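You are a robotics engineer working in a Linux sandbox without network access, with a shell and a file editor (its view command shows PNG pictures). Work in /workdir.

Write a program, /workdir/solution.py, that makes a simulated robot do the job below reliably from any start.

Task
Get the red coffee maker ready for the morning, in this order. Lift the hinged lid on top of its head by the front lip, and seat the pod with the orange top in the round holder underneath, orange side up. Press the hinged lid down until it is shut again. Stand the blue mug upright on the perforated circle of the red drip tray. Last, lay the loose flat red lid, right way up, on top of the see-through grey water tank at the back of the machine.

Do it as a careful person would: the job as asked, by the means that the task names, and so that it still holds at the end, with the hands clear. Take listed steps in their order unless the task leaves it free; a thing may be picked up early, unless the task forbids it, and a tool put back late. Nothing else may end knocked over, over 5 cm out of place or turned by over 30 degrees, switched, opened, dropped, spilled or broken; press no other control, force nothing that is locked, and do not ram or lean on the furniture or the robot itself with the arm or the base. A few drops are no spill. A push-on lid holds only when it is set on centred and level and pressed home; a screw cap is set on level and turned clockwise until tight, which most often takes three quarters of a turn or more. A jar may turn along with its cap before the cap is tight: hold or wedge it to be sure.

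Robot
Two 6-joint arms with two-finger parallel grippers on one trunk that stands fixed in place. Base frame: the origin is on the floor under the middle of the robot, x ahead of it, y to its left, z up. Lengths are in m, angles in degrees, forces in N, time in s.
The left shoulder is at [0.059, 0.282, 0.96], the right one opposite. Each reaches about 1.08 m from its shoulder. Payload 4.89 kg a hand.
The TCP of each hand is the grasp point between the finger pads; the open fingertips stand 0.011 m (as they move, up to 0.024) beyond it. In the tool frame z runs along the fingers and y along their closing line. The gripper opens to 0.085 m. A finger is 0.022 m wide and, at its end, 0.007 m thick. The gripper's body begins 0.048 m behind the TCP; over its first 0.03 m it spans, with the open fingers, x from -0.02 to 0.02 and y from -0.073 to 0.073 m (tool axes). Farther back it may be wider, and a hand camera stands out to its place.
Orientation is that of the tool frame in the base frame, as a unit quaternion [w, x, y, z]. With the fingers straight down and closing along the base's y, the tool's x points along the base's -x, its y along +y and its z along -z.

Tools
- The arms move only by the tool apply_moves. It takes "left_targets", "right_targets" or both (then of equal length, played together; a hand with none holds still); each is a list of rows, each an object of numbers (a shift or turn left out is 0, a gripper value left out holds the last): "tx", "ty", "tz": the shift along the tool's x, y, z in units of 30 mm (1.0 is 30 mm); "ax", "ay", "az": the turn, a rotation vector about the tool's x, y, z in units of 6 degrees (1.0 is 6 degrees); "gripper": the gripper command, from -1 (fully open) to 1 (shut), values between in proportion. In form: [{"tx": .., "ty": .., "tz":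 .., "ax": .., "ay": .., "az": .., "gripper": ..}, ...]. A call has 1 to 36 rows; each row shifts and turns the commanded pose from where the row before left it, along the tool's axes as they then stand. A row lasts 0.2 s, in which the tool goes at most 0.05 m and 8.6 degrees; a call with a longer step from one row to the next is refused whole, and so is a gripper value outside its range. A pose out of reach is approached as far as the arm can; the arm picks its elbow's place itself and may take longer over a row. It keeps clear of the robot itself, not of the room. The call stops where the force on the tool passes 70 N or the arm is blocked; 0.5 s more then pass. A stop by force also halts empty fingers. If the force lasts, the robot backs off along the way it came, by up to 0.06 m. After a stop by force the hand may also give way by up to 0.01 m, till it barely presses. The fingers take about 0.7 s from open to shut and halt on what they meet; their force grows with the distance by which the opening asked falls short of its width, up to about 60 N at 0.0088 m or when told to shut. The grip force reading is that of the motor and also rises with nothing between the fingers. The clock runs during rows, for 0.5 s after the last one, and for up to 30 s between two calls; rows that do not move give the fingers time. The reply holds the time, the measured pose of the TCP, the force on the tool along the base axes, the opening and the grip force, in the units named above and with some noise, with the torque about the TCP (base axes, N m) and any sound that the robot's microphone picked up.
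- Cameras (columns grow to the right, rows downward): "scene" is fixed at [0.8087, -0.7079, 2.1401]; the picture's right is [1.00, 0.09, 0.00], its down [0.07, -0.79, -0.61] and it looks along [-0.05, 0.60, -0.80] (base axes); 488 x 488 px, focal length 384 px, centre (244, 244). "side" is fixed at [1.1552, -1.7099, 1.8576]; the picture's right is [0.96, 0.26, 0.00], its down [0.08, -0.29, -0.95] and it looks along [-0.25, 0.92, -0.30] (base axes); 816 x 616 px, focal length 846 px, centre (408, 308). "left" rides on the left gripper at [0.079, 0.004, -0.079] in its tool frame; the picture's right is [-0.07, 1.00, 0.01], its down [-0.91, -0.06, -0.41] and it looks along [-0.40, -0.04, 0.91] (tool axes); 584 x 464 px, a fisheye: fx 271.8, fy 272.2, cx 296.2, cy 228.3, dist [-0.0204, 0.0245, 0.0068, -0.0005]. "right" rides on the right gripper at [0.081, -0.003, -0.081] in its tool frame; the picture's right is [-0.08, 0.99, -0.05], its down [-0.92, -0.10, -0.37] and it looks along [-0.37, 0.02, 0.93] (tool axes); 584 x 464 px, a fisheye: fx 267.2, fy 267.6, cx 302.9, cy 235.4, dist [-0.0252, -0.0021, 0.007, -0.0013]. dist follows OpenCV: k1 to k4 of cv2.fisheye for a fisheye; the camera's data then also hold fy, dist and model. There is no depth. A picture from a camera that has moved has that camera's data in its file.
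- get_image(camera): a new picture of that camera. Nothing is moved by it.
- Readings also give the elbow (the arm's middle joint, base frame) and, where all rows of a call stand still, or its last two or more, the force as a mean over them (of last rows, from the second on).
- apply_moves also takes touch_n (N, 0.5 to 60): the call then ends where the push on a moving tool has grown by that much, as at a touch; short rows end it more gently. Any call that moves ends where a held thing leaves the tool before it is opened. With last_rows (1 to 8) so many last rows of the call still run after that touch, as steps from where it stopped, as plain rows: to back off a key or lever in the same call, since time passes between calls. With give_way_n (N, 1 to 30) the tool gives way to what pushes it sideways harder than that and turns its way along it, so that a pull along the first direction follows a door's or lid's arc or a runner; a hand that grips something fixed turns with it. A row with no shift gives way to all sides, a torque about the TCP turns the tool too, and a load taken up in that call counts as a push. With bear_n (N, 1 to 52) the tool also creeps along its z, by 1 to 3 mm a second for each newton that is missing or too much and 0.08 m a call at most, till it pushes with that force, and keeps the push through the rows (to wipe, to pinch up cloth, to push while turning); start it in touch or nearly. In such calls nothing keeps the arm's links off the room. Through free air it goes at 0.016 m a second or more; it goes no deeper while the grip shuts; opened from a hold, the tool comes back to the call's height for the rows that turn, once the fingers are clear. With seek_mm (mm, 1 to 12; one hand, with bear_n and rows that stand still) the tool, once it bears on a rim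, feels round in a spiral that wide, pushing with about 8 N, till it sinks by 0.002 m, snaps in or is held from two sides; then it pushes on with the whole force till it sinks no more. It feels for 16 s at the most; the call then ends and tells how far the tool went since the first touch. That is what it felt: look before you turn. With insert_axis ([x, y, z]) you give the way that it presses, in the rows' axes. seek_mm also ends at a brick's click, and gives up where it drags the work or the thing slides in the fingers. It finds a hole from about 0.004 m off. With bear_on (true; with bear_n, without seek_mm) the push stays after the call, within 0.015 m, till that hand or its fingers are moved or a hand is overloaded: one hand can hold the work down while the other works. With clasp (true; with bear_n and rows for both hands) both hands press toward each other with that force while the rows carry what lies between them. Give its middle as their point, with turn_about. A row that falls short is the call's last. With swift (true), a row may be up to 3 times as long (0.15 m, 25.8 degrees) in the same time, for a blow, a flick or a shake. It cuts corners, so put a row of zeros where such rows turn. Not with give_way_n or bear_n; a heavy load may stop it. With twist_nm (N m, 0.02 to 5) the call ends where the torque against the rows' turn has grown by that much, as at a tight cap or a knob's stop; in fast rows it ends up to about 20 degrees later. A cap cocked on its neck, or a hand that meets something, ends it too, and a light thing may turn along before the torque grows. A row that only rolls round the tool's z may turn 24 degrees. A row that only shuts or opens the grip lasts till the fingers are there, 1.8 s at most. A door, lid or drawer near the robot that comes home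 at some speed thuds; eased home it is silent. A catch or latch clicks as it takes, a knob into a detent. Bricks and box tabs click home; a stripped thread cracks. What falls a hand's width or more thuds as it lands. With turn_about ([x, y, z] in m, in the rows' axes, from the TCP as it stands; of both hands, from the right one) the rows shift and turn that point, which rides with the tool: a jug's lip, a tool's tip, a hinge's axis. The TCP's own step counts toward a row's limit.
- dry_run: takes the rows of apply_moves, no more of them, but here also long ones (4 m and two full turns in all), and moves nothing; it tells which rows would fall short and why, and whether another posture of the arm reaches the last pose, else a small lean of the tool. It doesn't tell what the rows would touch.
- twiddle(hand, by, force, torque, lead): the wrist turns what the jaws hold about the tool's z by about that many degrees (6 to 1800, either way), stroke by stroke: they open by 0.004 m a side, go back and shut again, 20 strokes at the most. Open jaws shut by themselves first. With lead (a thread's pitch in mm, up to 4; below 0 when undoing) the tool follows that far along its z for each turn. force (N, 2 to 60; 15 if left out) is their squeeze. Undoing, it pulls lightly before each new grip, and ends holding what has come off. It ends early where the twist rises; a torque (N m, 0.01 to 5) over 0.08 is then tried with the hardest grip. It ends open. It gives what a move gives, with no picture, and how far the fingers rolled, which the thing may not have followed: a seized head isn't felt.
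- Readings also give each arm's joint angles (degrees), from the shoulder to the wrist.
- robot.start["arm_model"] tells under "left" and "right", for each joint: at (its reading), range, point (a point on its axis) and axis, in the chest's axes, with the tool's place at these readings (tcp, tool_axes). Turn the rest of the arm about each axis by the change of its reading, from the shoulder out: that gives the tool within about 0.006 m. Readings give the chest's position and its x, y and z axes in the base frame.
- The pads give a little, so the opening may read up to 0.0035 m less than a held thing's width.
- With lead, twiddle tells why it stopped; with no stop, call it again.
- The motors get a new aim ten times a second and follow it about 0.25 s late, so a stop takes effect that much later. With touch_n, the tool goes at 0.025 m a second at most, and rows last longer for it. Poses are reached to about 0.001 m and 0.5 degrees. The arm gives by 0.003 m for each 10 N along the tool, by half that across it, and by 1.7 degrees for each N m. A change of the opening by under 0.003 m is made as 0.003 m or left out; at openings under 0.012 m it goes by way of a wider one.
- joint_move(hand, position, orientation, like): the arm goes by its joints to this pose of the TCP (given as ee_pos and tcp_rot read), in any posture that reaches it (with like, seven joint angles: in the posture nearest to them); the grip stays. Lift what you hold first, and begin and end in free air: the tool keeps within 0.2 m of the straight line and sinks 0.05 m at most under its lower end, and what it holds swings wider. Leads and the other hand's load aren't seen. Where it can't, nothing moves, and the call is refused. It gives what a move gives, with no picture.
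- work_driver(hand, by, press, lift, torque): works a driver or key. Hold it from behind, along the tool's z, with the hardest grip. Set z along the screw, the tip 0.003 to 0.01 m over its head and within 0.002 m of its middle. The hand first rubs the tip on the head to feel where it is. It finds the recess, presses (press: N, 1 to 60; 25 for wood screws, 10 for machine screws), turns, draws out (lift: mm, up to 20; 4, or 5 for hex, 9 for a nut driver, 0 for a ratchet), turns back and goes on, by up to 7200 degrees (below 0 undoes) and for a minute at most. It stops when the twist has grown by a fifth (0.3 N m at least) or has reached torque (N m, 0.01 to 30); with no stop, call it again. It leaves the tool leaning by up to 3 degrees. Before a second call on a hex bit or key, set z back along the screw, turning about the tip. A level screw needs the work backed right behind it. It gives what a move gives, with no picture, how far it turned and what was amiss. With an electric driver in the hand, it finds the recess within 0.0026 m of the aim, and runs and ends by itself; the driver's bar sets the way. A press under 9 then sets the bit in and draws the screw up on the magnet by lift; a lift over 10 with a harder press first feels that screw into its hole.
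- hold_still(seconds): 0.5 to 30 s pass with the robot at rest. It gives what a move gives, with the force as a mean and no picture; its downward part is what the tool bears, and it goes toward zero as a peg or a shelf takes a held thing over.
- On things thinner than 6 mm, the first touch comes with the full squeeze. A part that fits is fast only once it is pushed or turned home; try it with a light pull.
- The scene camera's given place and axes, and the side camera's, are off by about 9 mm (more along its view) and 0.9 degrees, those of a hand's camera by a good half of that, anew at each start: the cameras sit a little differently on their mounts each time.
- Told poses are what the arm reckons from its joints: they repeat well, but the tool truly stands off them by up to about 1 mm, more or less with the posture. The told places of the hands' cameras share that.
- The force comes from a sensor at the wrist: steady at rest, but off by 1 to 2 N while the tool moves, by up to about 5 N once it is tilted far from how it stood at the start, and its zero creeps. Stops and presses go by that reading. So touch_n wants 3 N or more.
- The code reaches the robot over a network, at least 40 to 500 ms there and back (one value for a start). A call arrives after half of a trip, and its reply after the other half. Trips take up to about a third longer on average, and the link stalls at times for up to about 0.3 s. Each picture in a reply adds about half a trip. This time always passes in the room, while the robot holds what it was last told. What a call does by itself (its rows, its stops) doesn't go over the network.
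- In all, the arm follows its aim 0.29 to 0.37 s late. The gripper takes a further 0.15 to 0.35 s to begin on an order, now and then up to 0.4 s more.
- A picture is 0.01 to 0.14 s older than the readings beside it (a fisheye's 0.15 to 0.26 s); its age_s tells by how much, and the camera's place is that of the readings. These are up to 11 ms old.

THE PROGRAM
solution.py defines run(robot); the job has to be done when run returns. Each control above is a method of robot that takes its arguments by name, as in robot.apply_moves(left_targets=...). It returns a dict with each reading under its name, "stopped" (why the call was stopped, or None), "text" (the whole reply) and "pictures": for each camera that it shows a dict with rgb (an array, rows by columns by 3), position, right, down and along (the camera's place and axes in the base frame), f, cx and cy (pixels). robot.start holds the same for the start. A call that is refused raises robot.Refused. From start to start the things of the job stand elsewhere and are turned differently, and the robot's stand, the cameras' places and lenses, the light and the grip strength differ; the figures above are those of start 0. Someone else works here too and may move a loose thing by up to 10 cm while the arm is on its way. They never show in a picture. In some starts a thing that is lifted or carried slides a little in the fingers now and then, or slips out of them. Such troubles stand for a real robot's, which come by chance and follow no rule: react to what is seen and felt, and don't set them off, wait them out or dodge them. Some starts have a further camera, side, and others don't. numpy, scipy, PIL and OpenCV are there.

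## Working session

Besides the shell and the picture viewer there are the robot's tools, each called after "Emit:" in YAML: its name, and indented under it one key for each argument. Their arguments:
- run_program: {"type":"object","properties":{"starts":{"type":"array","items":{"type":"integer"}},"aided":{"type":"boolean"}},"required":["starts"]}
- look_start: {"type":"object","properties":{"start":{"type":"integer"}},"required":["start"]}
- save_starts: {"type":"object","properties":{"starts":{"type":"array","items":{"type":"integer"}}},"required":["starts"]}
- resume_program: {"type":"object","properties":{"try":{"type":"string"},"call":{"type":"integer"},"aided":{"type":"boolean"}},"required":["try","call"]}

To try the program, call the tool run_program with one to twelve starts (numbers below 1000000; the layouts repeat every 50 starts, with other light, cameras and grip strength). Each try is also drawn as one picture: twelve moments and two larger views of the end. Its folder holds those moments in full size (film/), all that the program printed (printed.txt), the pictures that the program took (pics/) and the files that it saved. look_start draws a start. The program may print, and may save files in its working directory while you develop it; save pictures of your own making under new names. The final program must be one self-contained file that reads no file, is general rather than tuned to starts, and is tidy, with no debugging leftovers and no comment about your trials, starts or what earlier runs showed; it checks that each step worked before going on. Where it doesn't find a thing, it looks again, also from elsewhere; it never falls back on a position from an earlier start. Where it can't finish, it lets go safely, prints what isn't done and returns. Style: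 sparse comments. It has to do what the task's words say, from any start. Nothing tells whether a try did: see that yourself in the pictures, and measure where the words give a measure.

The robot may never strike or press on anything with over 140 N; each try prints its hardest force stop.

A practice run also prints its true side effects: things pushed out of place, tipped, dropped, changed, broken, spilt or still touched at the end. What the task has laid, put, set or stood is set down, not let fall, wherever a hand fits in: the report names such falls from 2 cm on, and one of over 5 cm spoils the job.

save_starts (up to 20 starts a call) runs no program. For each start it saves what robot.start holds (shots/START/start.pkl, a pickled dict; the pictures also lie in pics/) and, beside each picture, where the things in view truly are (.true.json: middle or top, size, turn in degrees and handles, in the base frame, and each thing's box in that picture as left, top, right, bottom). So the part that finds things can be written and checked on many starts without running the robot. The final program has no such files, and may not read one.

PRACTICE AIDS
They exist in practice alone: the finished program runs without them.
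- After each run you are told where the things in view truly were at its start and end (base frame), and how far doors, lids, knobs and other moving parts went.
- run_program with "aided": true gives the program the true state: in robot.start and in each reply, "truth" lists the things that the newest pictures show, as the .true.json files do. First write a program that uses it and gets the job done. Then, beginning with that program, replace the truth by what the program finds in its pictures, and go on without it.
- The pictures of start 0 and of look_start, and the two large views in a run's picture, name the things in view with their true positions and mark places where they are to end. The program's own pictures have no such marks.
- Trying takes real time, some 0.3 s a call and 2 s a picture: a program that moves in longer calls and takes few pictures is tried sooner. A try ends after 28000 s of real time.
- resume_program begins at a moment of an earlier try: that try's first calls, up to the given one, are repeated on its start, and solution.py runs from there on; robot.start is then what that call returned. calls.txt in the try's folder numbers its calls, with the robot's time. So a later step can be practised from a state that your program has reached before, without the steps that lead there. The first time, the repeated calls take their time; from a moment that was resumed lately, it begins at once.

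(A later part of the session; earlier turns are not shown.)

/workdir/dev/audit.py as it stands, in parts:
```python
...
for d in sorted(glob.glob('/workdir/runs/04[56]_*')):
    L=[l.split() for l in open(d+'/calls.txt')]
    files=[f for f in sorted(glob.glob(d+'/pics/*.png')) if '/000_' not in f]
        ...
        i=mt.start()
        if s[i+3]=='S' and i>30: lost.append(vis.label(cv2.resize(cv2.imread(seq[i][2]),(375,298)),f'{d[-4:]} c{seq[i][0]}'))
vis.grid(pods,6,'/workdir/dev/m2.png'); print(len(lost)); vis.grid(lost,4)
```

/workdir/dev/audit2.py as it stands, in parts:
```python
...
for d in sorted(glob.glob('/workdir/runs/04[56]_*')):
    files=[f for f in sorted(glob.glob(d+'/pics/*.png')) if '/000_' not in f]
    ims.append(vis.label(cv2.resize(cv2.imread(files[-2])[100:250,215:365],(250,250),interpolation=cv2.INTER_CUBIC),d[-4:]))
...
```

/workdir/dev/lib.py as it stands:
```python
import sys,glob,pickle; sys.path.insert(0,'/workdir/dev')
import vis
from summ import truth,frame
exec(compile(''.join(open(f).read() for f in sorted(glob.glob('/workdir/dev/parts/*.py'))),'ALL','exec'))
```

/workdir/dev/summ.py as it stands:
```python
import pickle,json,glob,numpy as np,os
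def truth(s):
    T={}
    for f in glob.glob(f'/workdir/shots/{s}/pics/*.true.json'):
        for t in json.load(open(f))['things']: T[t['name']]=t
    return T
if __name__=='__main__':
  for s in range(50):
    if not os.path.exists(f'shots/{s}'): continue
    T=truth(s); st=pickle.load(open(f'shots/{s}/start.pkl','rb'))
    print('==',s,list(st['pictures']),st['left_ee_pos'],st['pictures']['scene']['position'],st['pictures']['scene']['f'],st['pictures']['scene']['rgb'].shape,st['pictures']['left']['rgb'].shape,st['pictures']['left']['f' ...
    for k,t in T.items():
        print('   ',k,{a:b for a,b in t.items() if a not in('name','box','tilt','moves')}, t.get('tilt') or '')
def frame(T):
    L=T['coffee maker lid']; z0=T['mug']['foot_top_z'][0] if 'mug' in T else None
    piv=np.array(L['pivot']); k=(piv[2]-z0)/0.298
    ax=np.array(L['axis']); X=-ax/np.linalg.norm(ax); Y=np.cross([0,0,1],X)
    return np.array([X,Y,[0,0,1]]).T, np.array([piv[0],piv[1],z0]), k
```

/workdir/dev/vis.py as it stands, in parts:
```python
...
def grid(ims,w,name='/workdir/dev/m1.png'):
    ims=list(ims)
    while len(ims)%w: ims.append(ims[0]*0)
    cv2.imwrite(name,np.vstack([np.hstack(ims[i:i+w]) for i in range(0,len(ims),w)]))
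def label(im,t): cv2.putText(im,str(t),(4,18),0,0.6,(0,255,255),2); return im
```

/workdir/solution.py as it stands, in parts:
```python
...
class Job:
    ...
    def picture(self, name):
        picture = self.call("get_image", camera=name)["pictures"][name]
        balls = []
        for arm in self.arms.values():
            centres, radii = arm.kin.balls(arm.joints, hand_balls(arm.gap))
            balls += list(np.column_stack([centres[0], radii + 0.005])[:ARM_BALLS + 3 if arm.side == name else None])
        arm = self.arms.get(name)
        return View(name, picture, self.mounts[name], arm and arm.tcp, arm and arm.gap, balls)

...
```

Emit:
run_program:
  starts: [3011,3012,3013,3014,3015,3016,3017,3018,3019,3020,3021,3022]

```text
start 3011: the program ran to its end; ended at 366 s after 176 calls; force stops 0; side effects: none; picture: runs/050_start3011/film.png
truly, at the start (base frame, m): coffee maker lid middle [0.817, 0.363, 1.203], turned to -0.0 degrees (shut 0.0, open 80.0); mild coffee pod middle [0.746, 0.02, 0.926], turned -104.0 degrees; mug middle [0.704, -0.249, 0.952], turned -166.0 degrees; drip tray top [0.81, 0.323, 0.939], turned -36.0 degrees; water tank lid middle [0.867, 0.012, 0.916], turned -5.0 degrees; coffee maker water tank middle [0.886, 0.498, 1.058], turned 161.0 degrees
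truly, at the end (base frame, m): coffee maker lid middle [0.817, 0.363, 1.204], turned to 0.3 degrees (shut 0.0, open 80.0); mild coffee pod middle [0.812, 0.349, 1.165], turned -85.0 degrees; pod holder top [0.811, 0.348, 1.144], turned -19.0 degrees; mug middle [0.806, 0.307, 0.987], turned -104.0 degrees; drip tray top [0.81, 0.323, 0.939], turned -36.0 degrees; water tank lid middle [0.886, 0.496, 1.162], turned -20.0 degrees; coffee maker water tank middle [0.886, 0.498, 1.058], turned 161.0 degrees
truly, parts that move: coffee maker lid turns from 0 (shut) to 80 (open) degrees: -0 at the start, -0 to 76.2 on the way, 0.3 at the end; eight ounce brew button slides from 0 (shut) to 2 (open) mm: -0 at the start, -0 to -0 on the way, -0 at the end; six ounce brew button slides from 0 (shut) to 2 (open) mm: -0 at the start, -0 to -0 on the way, -0 at the end; coffee maker power button slides from 0 (shut) to 2 (open) mm: -0 at the start, -0 to -0 on the way, -0 at the end; tap spout turns from 0 (shut) to -60 (open) degrees: 0 at the start, 0 to 0 on the way, 0 at the end; tap lever turns from 0 (shut) to 55 (open) degrees: 0 at the start, 0 to 0 on the way, 0 at the end; drying rack link turns from 0 (shut) to 85 (open) degrees: -0 at the start, -0 to -0 on the way, -0 at the end; drying rack link turns from 0 (shut) to 85 (open) degrees: -0 at the start, -0 to -0 on the way, -0 at the end
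The coffee maker is ready.

start 3012: the program ran to its end; ended at 428 s after 178 calls; force stops 0; side effects: none; picture: runs/050_start3012/film.png
truly, at the start (base frame, m): coffee maker lid middle [0.755, -0.405, 1.331], turned to -0.0 degrees (shut 0.0, open 80.0); mild coffee pod middle [0.517, -0.451, 1.037], turned -134.0 degrees; mug middle [0.272, -0.825, 1.068], turned 33.0 degrees; drip tray top [0.707, -0.416, 1.053], turned -58.0 degrees; water tank lid middle [0.537, -0.64, 1.026], turned 110.0 degrees; coffee maker water tank middle [0.911, -0.365, 1.177], turned 112.0 degrees; mug middle [0.382, -0.921, 1.064], turned 107.0 degrees; decaf coffee pod middle [0.227, -1.049, 1.043], turned -11.0 degrees; pod tray middle [0.245, -1.072, 1.025], turned -51.0 degrees; dark coffee pod middle [0.189, -1.092, 1.043], turned -43.0 degrees; decaf coffee pod middle [0.264, -1.095, 1.043], turned 109.0 degrees; dark coffee pod middle [0.232, -1.132, 1.043], turned 77.0 degrees
truly, at the end (base frame, m): coffee maker lid middle [0.755, -0.405, 1.331], turned to 0.3 degrees (shut 0.0, open 80.0); mild coffee pod middle [0.739, -0.409, 1.291], turned -74.0 degrees; mug middle [0.695, -0.43, 1.107], turned -133.0 degrees; drip tray top [0.707, -0.416, 1.053], turned -58.0 degrees; water tank lid middle [0.909, -0.366, 1.288], turned 112.0 degrees; coffee maker water tank middle [0.911, -0.365, 1.177], turned 112.0 degrees
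truly, parts that move: coffee maker lid turns from 0 (shut) to 80 (open) degrees: -0 at the start, -0 to 76.2 on the way, 0.3 at the end; eight ounce brew button slides from 0 (shut) to 2 (open) mm: -0 at the start, -0 to -0 on the way, -0 at the end; tap spout turns from 0 (shut) to -60 (open) degrees: 0 at the start, 0 to 0 on the way, 0 at the end; six ounce brew button slides from 0 (shut) to 2 (open) mm: -0 at the start, -0 to -0 on the way, -0 at the end; coffee maker power button slides from 0 (shut) to 2 (open) mm: -0 at the start, -0 to -0 on the way, -0 at the end; tap lever turns from 0 (shut) to 55 (open) degrees: 0 at the start, 0 to 0 on the way, 0 at the end; drying rack link turns from 0 (shut) to 85 (open) degrees: -0 at the start, -0 to -0 on the way, -0 at the end; drying rack link turns from 0 (shut) to 85 (open) degrees: 0 at the start, 0 to 0 on the way, 0 at the end
The coffee maker is ready.

start 3013: the program ran to its end; ended at 360 s after 181 calls; force stops 0; side effects: none; picture: runs/050_start3013/film.png
truly, at the start (base frame, m): coffee maker lid middle [0.846, 0.225, 1.206], turned to -0.0 degrees (shut 0.0, open 80.0); mild coffee pod middle [0.729, -0.071, 0.914], turned -84.0 degrees; mug middle [0.657, -0.492, 0.938], turned -13.0 degrees; drip tray top [0.828, 0.177, 0.925], turned -12.0 degrees; water tank lid middle [0.868, -0.141, 0.903], turned 68.0 degrees; coffee maker water tank middle [0.929, 0.361, 1.053], turned -24.0 degrees
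truly, at the end (base frame, m): coffee maker lid middle [0.846, 0.225, 1.207], turned to 0.2 degrees (shut 0.0, open 80.0); mild coffee pod middle [0.837, 0.209, 1.166], turned -74.0 degrees; pod holder top [0.839, 0.209, 1.144], turned -24.0 degrees; mug middle [0.846, 0.179, 0.972], turned -11.0 degrees; drip tray top [0.828, 0.177, 0.925], turned -12.0 degrees; water tank lid middle [0.931, 0.361, 1.163], turned 156.0 degrees; coffee maker water tank middle [0.929, 0.361, 1.053], turned -24.0 degrees
truly, parts that move: coffee maker lid turns from 0 (shut) to 80 (open) degrees: -0 at the start, -0 to 77 on the way, 0.2 at the end; eight ounce brew button slides from 0 (shut) to 2 (open) mm: -0 at the start, -0 to -0 on the way, -0 at the end; six ounce brew button slides from 0 (shut) to 2 (open) mm: -0 at the start, -0 to -0 on the way, -0 at the end; coffee maker power button slides from 0 (shut) to 2 (open) mm: -0 at the start, -0 to -0 on the way, -0 at the end; tap lever turns from 0 (shut) to 55 (open) degrees: 0 at the start, 0 to 0 on the way, 0 at the end; tap spout turns from 0 (shut) to -60 (open) degrees: 0 at the start, 0 to 0 on the way, 0 at the end; drying rack link turns from 0 (shut) to 85 (open) degrees: -0 at the start, -0 to -0 on the way, -0 at the end; drying rack link turns from 0 (shut) to 85 (open) degrees: -0 at the start, -0 to -0 on the way, -0 at the end
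The coffee maker is ready.

start 3014: the program ran to its end; ended at 413 s after 182 calls; force stops 0; side effects: none; picture: runs/050_start3014/film.png
truly, at the start (base frame, m): coffee maker lid middle [0.856, 0.295, 1.304], turned to -0.0 degrees (shut 0.0, open 80.0); mild coffee pod middle [0.701, 0.062, 1.01], turned 47.0 degrees; mug middle [0.781, -0.305, 1.04], turned -142.0 degrees; drip tray top [0.833, 0.244, 1.025], turned -13.0 degrees; water tank lid middle [0.91, -0.043, 0.999], turned 66.0 degrees; coffee maker water tank middle [0.936, 0.435, 1.15], turned 158.0 degrees; pod coffee maker middle [0.901, 0.348, 1.134], turned -22.0 degrees; coffee maker drip tray middle [0.852, 0.237, 1.007], turned -13.0 degrees; eight ounce brew button middle [0.936, 0.289, 1.149], slid to -0.0 (shut 0.0, open 0.002); six ounce brew button middle [0.936, 0.289, 1.116], slid to -0.0 (shut 0.0, open 0.002); coffee maker power button middle [0.936, 0.289, 1.078], slid to -0.0 (shut 0.0, open 0.002)
truly, at the end (base frame, m): coffee maker lid middle [0.856, 0.295, 1.305], turned to 0.3 degrees (shut 0.0, open 80.0); mild coffee pod middle [0.85, 0.279, 1.264], turned 61.0 degrees; pod holder top [0.85, 0.279, 1.242], turned -22.0 degrees; mug middle [0.826, 0.228, 1.078], turned -116.0 degrees; drip tray top [0.833, 0.244, 1.025], turned -13.0 degrees; water tank lid middle [0.937, 0.435, 1.261], turned 158.0 degrees; coffee maker water tank middle [0.936, 0.434, 1.15], turned 158.0 degrees
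truly, parts that move: coffee maker lid turns from 0 (shut) to 80 (open) degrees: -0 at the start, -0 to 76.2 on the way, 0.3 at the end; eight ounce brew button slides from 0 (shut) to 2 (open) mm: -0 at the start, -0 to -0 on the way, -0 at the end; six ounce brew button slides from 0 (shut) to 2 (open) mm: -0 at the start, -0 to -0 on the way, -0 at the end; coffee maker power button slides from 0 (shut) to 2 (open) mm: -0 at the start, -0 to -0 on the way, -0 at the end; tap lever turns from 0 (shut) to 55 (open) degrees: 0 at the start, 0 to 0 on the way, 0 at the end; tap spout turns from 0 (shut) to -60 (open) degrees: 0 at the start, 0 to 0 on the way, 0 at the end; drying rack link turns from 0 (shut) to 85 (open) degrees: 0 at the start, 0 to 0 on the way, 0 at the end; drying rack link turns from 0 (shut) to 85 (open) degrees: 0 at the start, 0 to 0 on the way, 0 at the end
The coffee maker is ready.

start 3015: the program ran to its end; ended at 449 s after 188 calls; force stops 0; side effects: none; picture: runs/050_start3015/film.png
truly, at the start (base frame, m): coffee maker lid middle [0.776, -0.358, 1.308], turned to -0.0 degrees (shut 0.0, open 80.0); mild coffee pod middle [0.563, -0.54, 1.003], turned -7.0 degrees; mug middle [0.31, -0.646, 1.034], turned 135.0 degrees; drip tray top [0.735, -0.379, 1.018], turned -85.0 degrees; water tank lid middle [0.514, -0.668, 0.991], turned -69.0 degrees; coffee maker water tank middle [0.937, -0.318, 1.148], turned 111.0 degrees; mug middle [0.383, -0.89, 1.034], turned 106.0 degrees; decaf coffee pod middle [0.223, -1.02, 1.009], turned -4.0 degrees; pod tray middle [0.246, -1.042, 0.991], turned -44.0 degrees; dark coffee pod middle [0.18, -1.065, 1.009], turned -44.0 degrees; decaf coffee pod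 middle [0.269, -1.064, 1.009], turned 116.0 degrees; dark coffee pod middle [0.227, -1.109, 1.009], turned 76.0 degrees
truly, at the end (base frame, m): coffee maker lid middle [0.776, -0.358, 1.308], turned to 0.3 degrees (shut 0.0, open 80.0); mild coffee pod middle [0.758, -0.365, 1.266], turned 62.0 degrees; mug middle [0.725, -0.394, 1.073], turned -124.0 degrees; drip tray top [0.735, -0.379, 1.018], turned -85.0 degrees; water tank lid middle [0.936, -0.319, 1.263], turned -69.0 degrees; coffee maker water tank middle [0.937, -0.318, 1.148], turned 111.0 degrees
truly, parts that move: coffee maker lid turns from 0 (shut) to 80 (open) degrees: -0 at the start, -0 to 75.7 on the way, 0.3 at the end; eight ounce brew button slides from 0 (shut) to 2 (open) mm: -0 at the start, -0 to -0 on the way, -0 at the end; six ounce brew button slides from 0 (shut) to 2 (open) mm: -0 at the start, -0 to -0 on the way, -0 at the end; tap spout turns from 0 (shut) to -60 (open) degrees: 0 at the start, 0 to 0 on the way, 0 at the end; coffee maker power button slides from 0 (shut) to 2 (open) mm: -0 at the start, -0 to -0 on the way, -0 at the end; tap lever turns from 0 (shut) to 55 (open) degrees: 0 at the start, 0 to 0 on the way, 0 at the end; drying rack link turns from 0 (shut) to 85 (open) degrees: -0 at the start, -0 to -0 on the way, -0 at the end; drying rack link turns from 0 (shut) to 85 (open) degrees: 0 at the start, 0 to 0 on the way, 0 at the end
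The coffee maker is ready.

start 3016: the program ran to its end; ended at 337 s after 175 calls; force stops 0; side effects: none; picture: runs/050_start3016/film.png
truly, at the start (base frame, m): coffee maker lid middle [0.824, 0.252, 1.114], turned to -0.0 degrees (shut 0.0, open 80.0); mild coffee pod middle [0.765, -0.003, 0.841], turned 122.0 degrees; pod holder top [0.818, 0.237, 1.056], turned -21.0 degrees; mug middle [0.668, -0.35, 0.862], turned -56.0 degrees; drip tray top [0.793, 0.199, 0.85], turned -11.0 degrees; water tank lid middle [0.876, -0.039, 0.83], turned -20.0 degrees; coffee maker water tank middle [0.896, 0.383, 0.97], turned 159.0 degrees
truly, at the end (base frame, m): coffee maker lid middle [0.824, 0.252, 1.114], turned to 0.3 degrees (shut 0.0, open 80.0); mild coffee pod middle [0.817, 0.238, 1.076], turned 130.0 degrees; pod holder top [0.818, 0.237, 1.056], turned -21.0 degrees; mug middle [0.798, 0.182, 0.894], turned -76.0 degrees; drip tray top [0.793, 0.199, 0.85], turned -11.0 degrees; water tank lid middle [0.896, 0.383, 1.073], turned -20.0 degrees; coffee maker water tank middle [0.896, 0.383, 0.97], turned 159.0 degrees
truly, parts that move: coffee maker lid turns from 0 (shut) to 80 (open) degrees: -0 at the start, -0 to 76.9 on the way, 0.3 at the end; eight ounce brew button slides from 0 (shut) to 2 (open) mm: -0 at the start, -0 to -0 on the way, -0 at the end; six ounce brew button slides from 0 (shut) to 2 (open) mm: -0 at the start, -0 to -0 on the way, -0 at the end; coffee maker power button slides from 0 (shut) to 2 (open) mm: -0 at the start, -0 to -0 on the way, -0 at the end; tap lever turns from 0 (shut) to 55 (open) degrees: 0 at the start, 0 to 0 on the way, 0 at the end; tap spout turns from 0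 (shut) to -60 (open) degrees: 0 at the start, 0 to 0 on the way, 0 at the end; drying rack link turns from 0 (shut) to 85 (open) degrees: -0 at the start, -0 to -0 on the way, -0 at the end; drying rack link turns from 0 (shut) to 85 (open) degrees: -0 at the start, -0 to -0 on the way, -0 at the end
The coffee maker is ready.

start 3017: the program ran to its end; ended at 418 s after 189 calls; force stops 0; side effects: none; picture: runs/050_start3017/film.png
truly, at the start (base frame, m): coffee maker lid middle [0.795, 0.28, 1.236], turned to -0.0 degrees (shut 0.0, open 80.0); mild coffee pod middle [0.672, -0.058, 0.959], turned 154.0 degrees; mug middle [0.7, -0.237, 0.986], turned 104.0 degrees; drip tray top [0.764, 0.225, 0.973], turned -10.0 degrees; water tank lid middle [0.809, -0.081, 0.948], turned -7.0 degrees; coffee maker water tank middle [0.876, 0.408, 1.091], turned 155.0 degrees
truly, at the end (base frame, m): coffee maker lid middle [0.795, 0.28, 1.236], turned to 0.3 degrees (shut 0.0, open 80.0); mild coffee pod middle [0.788, 0.267, 1.198], turned 158.0 degrees; pod holder top [0.788, 0.266, 1.177], turned -25.0 degrees; mug middle [0.753, 0.236, 1.022], turned 140.0 degrees; drip tray top [0.764, 0.225, 0.973], turned -10.0 degrees; water tank lid middle [0.877, 0.407, 1.195], turned -25.0 degrees; coffee maker water tank middle [0.876, 0.408, 1.091], turned 155.0 degrees
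truly, parts that move: coffee maker lid turns from 0 (shut) to 80 (open) degrees: -0 at the start, -0 to 76.5 on the way, 0.3 at the end; tap spout turns from 0 (shut) to -60 (open) degrees: 0 at the start, 0 to 0 on the way, 0 at the end; six ounce brew button slides from 0 (shut) to 2 (open) mm: -0 at the start, -0 to -0 on the way, -0 at the end; coffee maker power button slides from 0 (shut) to 2 (open) mm: -0 at the start, -0 to -0 on the way, -0 at the end; tap lever turns from 0 (shut) to 55 (open) degrees: 0 at the start, 0 to 0 on the way, 0 at the end; eight ounce brew button slides from 0 (shut) to 2 (open) mm: -0 at the start, -0 to -0 on the way, -0 at the end; drying rack link turns from 0 (shut) to 85 (open) degrees: -0 at the start, -0 to -0 on the way, -0 at the end; drying rack link turns from 0 (shut) to 85 (open) degrees: -0 at the start, -0 to -0 on the way, -0 at the end
The coffee maker is ready.

start 3018: the program ran to its end; ended at 368 s after 183 calls; force stops 0; side effects: none; picture: runs/050_start3018/film.png
truly, at the start (base frame, m): coffee maker lid middle [0.829, 0.122, 1.258], turned to -0.0 degrees (shut 0.0, open 80.0); mild coffee pod middle [0.706, -0.141, 0.95], turned -168.0 degrees; mug middle [0.647, -0.484, 0.975], turned 180.0 degrees; drip tray top [0.793, 0.081, 0.961], turned -19.0 degrees; water tank lid middle [0.827, -0.197, 0.938], turned -94.0 degrees; coffee maker water tank middle [0.931, 0.256, 1.096], turned 150.0 degrees; pod coffee maker middle [0.883, 0.171, 1.08], turned -30.0 degrees
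truly, at the end (base frame, m): coffee maker lid middle [0.829, 0.122, 1.258], turned to 0.2 degrees (shut 0.0, open 80.0); mild coffee pod middle [0.82, 0.107, 1.216], turned -152.0 degrees; mug middle [0.785, 0.066, 1.01], turned -125.0 degrees; drip tray top [0.793, 0.081, 0.961], turned -19.0 degrees; water tank lid middle [0.934, 0.256, 1.212], turned -30.0 degrees; coffee maker water tank middle [0.931, 0.256, 1.096], turned 150.0 degrees
truly, parts that move: coffee maker lid turns from 0 (shut) to 80 (open) degrees: -0 at the start, -0 to 76.6 on the way, 0.2 at the end; eight ounce brew button slides from 0 (shut) to 2 (open) mm: -0 at the start, -0 to -0 on the way, -0 at the end; six ounce brew button slides from 0 (shut) to 2 (open) mm: -0 at the start, -0 to -0 on the way, -0 at the end; coffee maker power button slides from 0 (shut) to 2 (open) mm: -0 at the start, -0 to -0 on the way, -0 at the end; tap lever turns from 0 (shut) to 55 (open) degrees: 0 at the start, 0 to 0 on the way, 0 at the end; tap spout turns from 0 (shut) to -60 (open) degrees: 0 at the start, 0 to 0 on the way, 0 at the end; drying rack link turns from 0 (shut) to 85 (open) degrees: -0 at the start, -0 to -0 on the way, -0 at the end; drying rack link turns from 0 (shut) to 85 (open) degrees: -0 at the start, -0 to -0 on the way, -0 at the end
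The coffee maker is ready.

start 3019: the program ran to its end; ended at 441 s after 230 calls; force stops 0; side effects: none; picture: runs/050_start3019/film.png
truly, at the start (base frame, m): coffee maker lid middle [0.847, 0.283, 1.271], turned to -0.0 degrees (shut 0.0, open 80.0); mild coffee pod middle [0.686, 0.033, 0.969], turned 116.0 degrees; mug middle [0.661, -0.372, 0.994], turned 7.0 degrees; drip tray top [0.83, 0.235, 0.981], turned -19.0 degrees; water tank lid middle [0.896, -0.048, 0.957], turned 149.0 degrees; coffee maker water tank middle [0.933, 0.423, 1.112], turned 156.0 degrees
truly, at the end (base frame, m): coffee maker lid middle [0.847, 0.283, 1.272], turned to 0.3 degrees (shut 0.0, open 80.0); mild coffee pod middle [0.84, 0.265, 1.23], turned 126.0 degrees; pod holder top [0.839, 0.267, 1.207], turned -24.0 degrees; mug middle [0.815, 0.244, 1.03], turned 151.0 degrees; drip tray top [0.83, 0.235, 0.981], turned -19.0 degrees; water tank lid middle [0.935, 0.423, 1.227], turned 156.0 degrees; coffee maker water tank middle [0.933, 0.423, 1.112], turned 156.0 degrees
truly, parts that move: coffee maker lid turns from 0 (shut) to 80 (open) degrees: -0 at the start, -0 to 76.3 on the way, 0.3 at the end; eight ounce brew button slides from 0 (shut) to 2 (open) mm: -0 at the start, -0 to -0 on the way, -0 at the end; six ounce brew button slides from 0 (shut) to 2 (open) mm: -0 at the start, -0 to -0 on the way, -0 at the end; coffee maker power button slides from 0 (shut) to 2 (open) mm: -0 at the start, -0 to -0 on the way, -0 at the end; tap lever turns from 0 (shut) to 55 (open) degrees: 0 at the start, 0 to 0 on the way, 0 at the end; tap spout turns from 0 (shut) to -60 (open) degrees: 0 at the start, 0 to 0 on the way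, 0 at the end; drying rack link turns from 0 (shut) to 85 (open) degrees: 0 at the start, 0 to 0 on the way, 0 at the end; drying rack link turns from 0 (shut) to 85 (open) degrees: -0 at the start, -0 to -0 on the way, -0 at the end
The coffee maker is ready.

start 3020: the program ran to its end; ended at 399 s after 207 calls; force stops 0; side effects: none; picture: runs/050_start3020/film.png
truly, at the start (base frame, m): coffee maker lid middle [0.837, 0.288, 1.345], turned to -0.0 degrees (shut 0.0, open 80.0); mild coffee pod middle [0.697, -0.044, 1.039], turned -101.0 degrees; mug middle [0.704, -0.191, 1.068], turned -11.0 degrees; drip tray top [0.816, 0.251, 1.053], turned -17.0 degrees; water tank lid middle [0.921, -0.132, 1.027], turned -57.0 degrees; coffee maker water tank middle [0.912, 0.438, 1.184], turned 161.0 degrees; pod coffee maker middle [0.88, 0.346, 1.168], turned -19.0 degrees; coffee maker drip tray middle [0.836, 0.242, 1.034], turned -17.0 degrees; eight ounce brew button middle [0.92, 0.287, 1.183], slid to -0.0 (shut 0.0, open 0.002); six ounce brew button middle [0.92, 0.287, 1.148], slid to -0.0 (shut 0.0, open 0.002); coffee maker power button middle [0.92, 0.287, 1.11], slid to -0.0 (shut 0.0, open 0.002)
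truly, at the end (base frame, m): coffee maker lid middle [0.837, 0.288, 1.345], turned to 0.2 degrees (shut 0.0, open 80.0); mild coffee pod middle [0.832, 0.27, 1.303], turned -90.0 degrees; mug middle [0.801, 0.262, 1.106], turned 147.0 degrees; drip tray top [0.816, 0.251, 1.053], turned -17.0 degrees; water tank lid middle [0.913, 0.439, 1.3], turned -19.0 degrees; coffee maker water tank middle [0.911, 0.438, 1.184], turned 161.0 degrees
truly, parts that move: coffee maker lid turns from 0 (shut) to 80 (open) degrees: -0 at the start, -0 to 76.9 on the way, 0.2 at the end; eight ounce brew button slides from 0 (shut) to 2 (open) mm: -0 at the start, -0 to -0 on the way, -0 at the end; six ounce brew button slides from 0 (shut) to 2 (open) mm: -0 at the start, -0 to -0 on the way, -0 at the end; coffee maker power button slides from 0 (shut) to 2 (open) mm: -0 at the start, -0 to -0 on the way, -0 at the end; tap lever turns from 0 (shut) to 55 (open) degrees: 0 at the start, 0 to 0 on the way, 0 at the end; tap spout turns from 0 (shut) to -60 (open) degrees: 0 at the start, 0 to 0 on the way, 0 at the end; drying rack link turns from 0 (shut) to 85 (open) degrees: -0 at the start, -0 to -0 on the way, -0 at the end; drying rack link turns from 0 (shut) to 85 (open) degrees: -0 at the start, -0 to -0 on the way, -0 at the end
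The coffee maker is ready.

start 3021: the program ran to its end; ended at 382 s after 186 calls; force stops 0; side effects: none; picture: runs/050_start3021/film.png
truly, at the start (base frame, m): coffee maker lid middle [0.795, 0.251, 1.361], turned to -0.0 degrees (shut 0.0, open 80.0); mild coffee pod middle [0.694, -0.062, 1.054], turned -128.0 degrees; mug middle [0.578, -0.273, 1.085], turned 83.0 degrees; drip tray top [0.776, 0.197, 1.07], turned -8.0 degrees; water tank lid middle [0.849, -0.085, 1.042], turned -32.0 degrees; coffee maker water tank middle [0.88, 0.395, 1.2], turned 157.0 degrees; pod coffee maker middle [0.842, 0.306, 1.183], turned -23.0 degrees; coffee maker drip tray middle [0.797, 0.191, 1.05], turned -8.0 degrees; eight ounce brew button middle [0.878, 0.244, 1.198], slid to -0.0 (shut 0.0, open 0.002); six ounce brew button middle [0.878, 0.244, 1.164], slid to -0.0 (shut 0.0, open 0.002); coffee maker power button middle [0.878, 0.244, 1.125], slid to -0.0 (shut 0.0, open 0.002); mug middle [0.901, -0.404, 1.083], turned 152.0 degrees
truly, at the end (base frame, m): coffee maker lid middle [0.795, 0.251, 1.361], turned to 0.3 degrees (shut 0.0, open 80.0); mild coffee pod middle [0.786, 0.233, 1.318], turned -116.0 degrees; pod holder top [0.788, 0.235, 1.295], turned -23.0 degrees; mug middle [0.762, 0.209, 1.124], turned 143.0 degrees; drip tray top [0.776, 0.197, 1.07], turned -8.0 degrees; water tank lid middle [0.88, 0.396, 1.315], turned -23.0 degrees; coffee maker water tank middle [0.88, 0.395, 1.2], turned 157.0 degrees
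truly, parts that move: coffee maker lid turns from 0 (shut) to 80 (open) degrees: -0 at the start, -0 to 76.7 on the way, 0.3 at the end; eight ounce brew button slides from 0 (shut) to 2 (open) mm: -0 at the start, -0 to -0 on the way, -0 at the end; six ounce brew button slides from 0 (shut) to 2 (open) mm: -0 at the start, -0 to -0 on the way, -0 at the end; coffee maker power button slides from 0 (shut) to 2 (open) mm: -0 at the start, -0 to -0 on the way, -0 at the end; tap lever turns from 0 (shut) to 55 (open) degrees: 0 at the start, 0 to 0 on the way, 0 at the end; tap spout turns from 0 (shut) to -60 (open) degrees: 0 at the start, 0 to 0 on the way, 0 at the end; drying rack link turns from 0 (shut) to 85 (open) degrees: -0 at the start, -0 to -0 on the way, -0 at the end; drying rack link turns from 0 (shut) to 85 (open) degrees: -0 at the start, -0 to -0 on the way, -0 at the end
The coffee maker is ready.

start 3022: the program ran to its end; ended at 419 s after 201 calls; force stops 0; side effects: none; picture: runs/050_start3022/film.png
truly, at the start (base frame, m): coffee maker lid middle [0.832, 0.255, 1.338], turned to -0.0 degrees (shut 0.0, open 80.0); mild coffee pod middle [0.679, -0.104, 1.036], turned -5.0 degrees; mug middle [0.62, -0.331, 1.065], turned -144.0 degrees; drip tray top [0.799, 0.197, 1.05], turned -19.0 degrees; water tank lid middle [0.868, -0.184, 1.024], turned 104.0 degrees; coffee maker water tank middle [0.921, 0.394, 1.179], turned 155.0 degrees; pod coffee maker middle [0.88, 0.308, 1.163], turned -25.0 degrees; coffee maker drip tray middle [0.818, 0.188, 1.032], turned -19.0 degrees; eight ounce brew button middle [0.913, 0.245, 1.178], slid to -0.0 (shut 0.0, open 0.002); six ounce brew button middle [0.913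, 0.245, 1.144], slid to -0.0 (shut 0.0, open 0.002); coffee maker power button middle [0.913, 0.245, 1.105], slid to -0.0 (shut 0.0, open 0.002)
truly, at the end (base frame, m): coffee maker lid middle [0.832, 0.255, 1.338], turned to 0.3 degrees (shut 0.0, open 80.0); mild coffee pod middle [0.822, 0.238, 1.296], turned 20.0 degrees; pod holder top [0.824, 0.239, 1.273], turned -25.0 degrees; mug middle [0.794, 0.182, 1.104], turned -110.0 degrees; drip tray top [0.799, 0.197, 1.05], turned -19.0 degrees; water tank lid middle [0.921, 0.394, 1.293], turned 155.0 degrees; coffee maker water tank middle [0.921, 0.394, 1.179], turned 155.0 degrees
truly, parts that move: coffee maker lid turns from 0 (shut) to 80 (open) degrees: -0 at the start, -0 to 76.3 on the way, 0.3 at the end; eight ounce brew button slides from 0 (shut) to 2 (open) mm: -0 at the start, -0 to -0 on the way, -0 at the end; six ounce brew button slides from 0 (shut) to 2 (open) mm: -0 at the start, -0 to -0 on the way, -0 at the end; coffee maker power button slides from 0 (shut) to 2 (open) mm: -0 at the start, -0 to -0 on the way, -0 at the end; tap lever turns from 0 (shut) to 55 (open) degrees: 0 at the start, 0 to 0 on the way, 0 at the end; tap spout turns from 0 (shut) to -60 (open) degrees: 0 at the start, 0 to 0 on the way, 0 at the end; drying rack link turns from 0 (shut) to 85 (open) degrees: -0 at the start, -0 to -0 on the way, -0 at the end; drying rack link turns from 0 (shut) to 85 (open) degrees: -0 at the start, -0 to -0 on the way, -0 at the end
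The coffee maker is ready.
```

```bash
cd /workdir/dev; cat > audit3.py <<'E'
import glob,cv2,re
from lib import *
lost=[];pods=[];ends=[]
for d in sorted(glob.glob('/workdir/runs/050_*')):
    L=[l.split() for l in open(d+'/calls.txt')]
    files=[f for f in sorted(glob.glob(d+'/pics/*.png')) if '/000_' not in f]
    seq=[];k=0
    for l in L:
        if l[3]=='get_image': seq.append((int(l[0]),files[k])); k+=1
        else: seq.append((int(l[0]),None))
    s=''.join('m' if f is None else 'S' if 'scene' in f or 'side' in f else 'h' for _,f in seq)
    print(d[-4:],s[28:].replace('mh','.'))
    j=s.rfind('h',0,s.find('mmmmmmmmmmm'))
    pods.append(vis.label(cv2.resize(cv2.imread(seq[j][1])[80:280,190:390],(220,220)),d[-4:]))
    ends.append(vis.label(cv2.resize(cv2.imread(sorted(glob.glob(d+'/film/*.png'))[-1]),(220,220),interpolation=cv2.INTER_AREA),d[-4:]))
    for mt in re.finditer('(?=hmmS)',s):
        i=mt.start()
        if i>30: lost.append(vis.label(cv2.resize(cv2.imread(seq[i][1]),(220,220)),f'{d[-4:]} c{seq[i][0]}'))
print(len(lost)); vis.grid(pods+ends+lost,6)
E
python3 audit3.py; cmp final_050.py ../solution.py && cmp ../runs/050_start3022/solution.py ../solution.py && echo same
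```

```text
3011 .SS..........m.mmmm..mmmmmmmmmmmmmmmmmm.S..SSm...S.S...S.........mmmm..Sm.............m.mmmm...m
3012 .SS.........m.mmmm..mmmmmmmmmmmmm.S..SS...S.......mmmmmS...S.......mmmm..S............m.mmmm...m
3013 .SSm.m........m.mmmm..mmmmmmmmmmmmm.S..SSm...S.........mmmmmmm..S.....m.mmmmmS.m...........m.mmmm...m
3014 .SS.m..........m.mmmm..mmmmmmmmmmmmm.S..SSm...S........mmmmmmm..S.....m.mmmmmS.m...........m.mmmm...m
3015 m.SS...mS..........m.mmmm..mmmmmmmmmmmmm.S..SS...S......mmmmmS...S......mmmmmmm..S............m.mmmm...m
3016 .SSm.m........m.mmmm..mmmmmmmmmmmm.S..SSm...S........mmmm..S.....m.mmmmmS.m...........m.mmmm...m
3017 .SSm.m.S.........m.mmmm..mmmmmmmmmmmmmm.S..SSm...Sm........Smmmmmmm..Sm.m......mmmmmS............m.mmmm...m
3018 .SSm.m.........m.mmmm..mmmmmmmmmmmmm.S..SSm...S........mmmmmmm..S.....m.mmmmmS.m............m.mmmm...m
3019 .SS..S.........m.mmmm..mmmmmmmmmmmmmmm.S..SSm...S......mmmmmS...Sm.......mmmmmmm..Sm.....m.mmmmmS.m.......m.mmmmmS..........m.mmmm...m
3020 m.SSm.m.........m.mmmm..mmmmmmmmmmmmm.S..SSm...S......mmmmmS...Sm.......Smmmm..Sm......m.mmmmmSm............m.mmmm...m
3021 .SSm.m........m.mmmm..mmmmmmmmmmmmmmm.S..SS..m...Sm........mmmm..Sm.....m.mmmmmS.m............m.mmmm...m
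3022 m.SSm.m.........m.mmmm..mmmmmmmmmmmm.S..SSm...S........mmmmmmm..S.....m.mmmmmS.m.........mmmmmS.........m.mmmm...m
0
same
```

View /workdir/dev/m1.png

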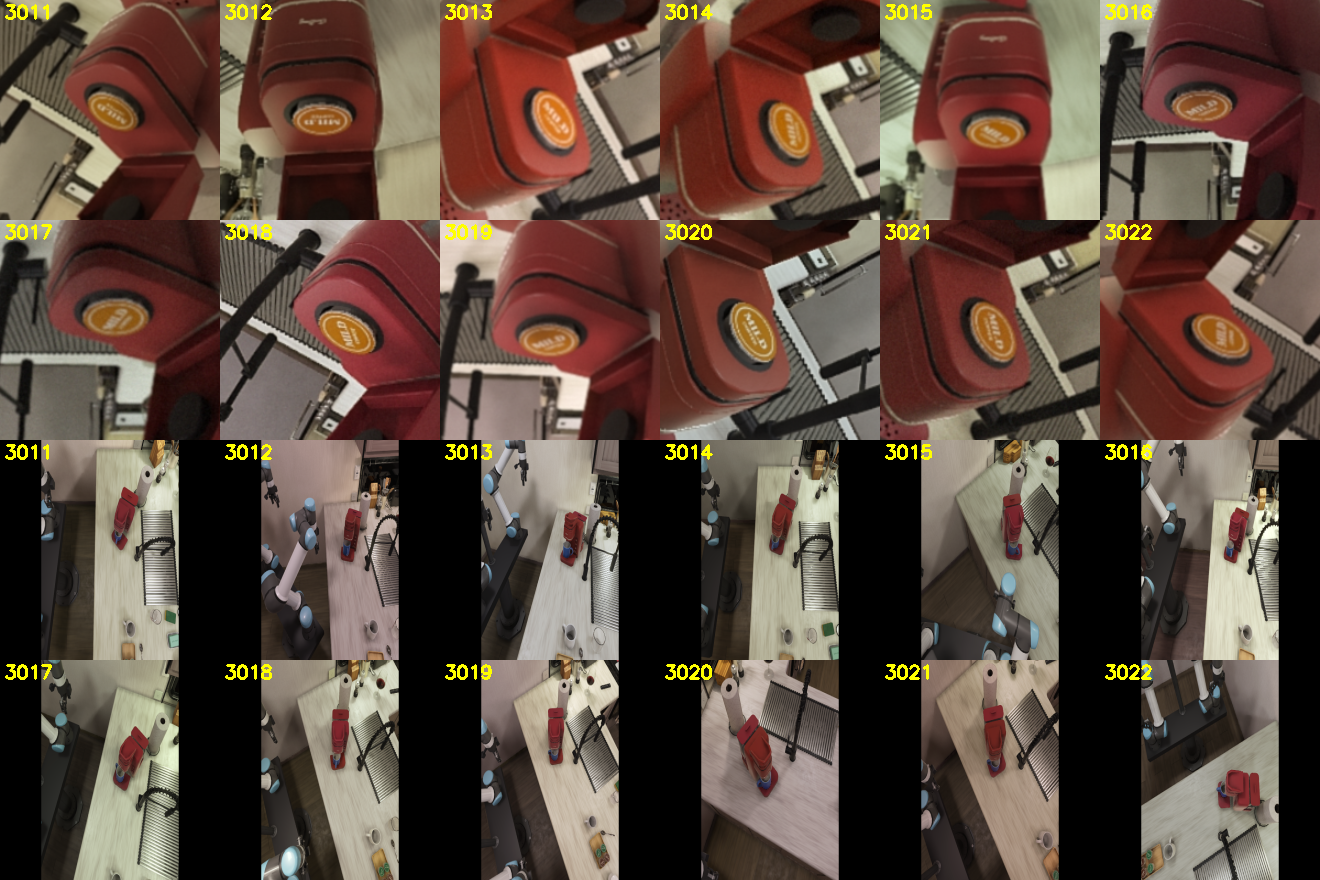

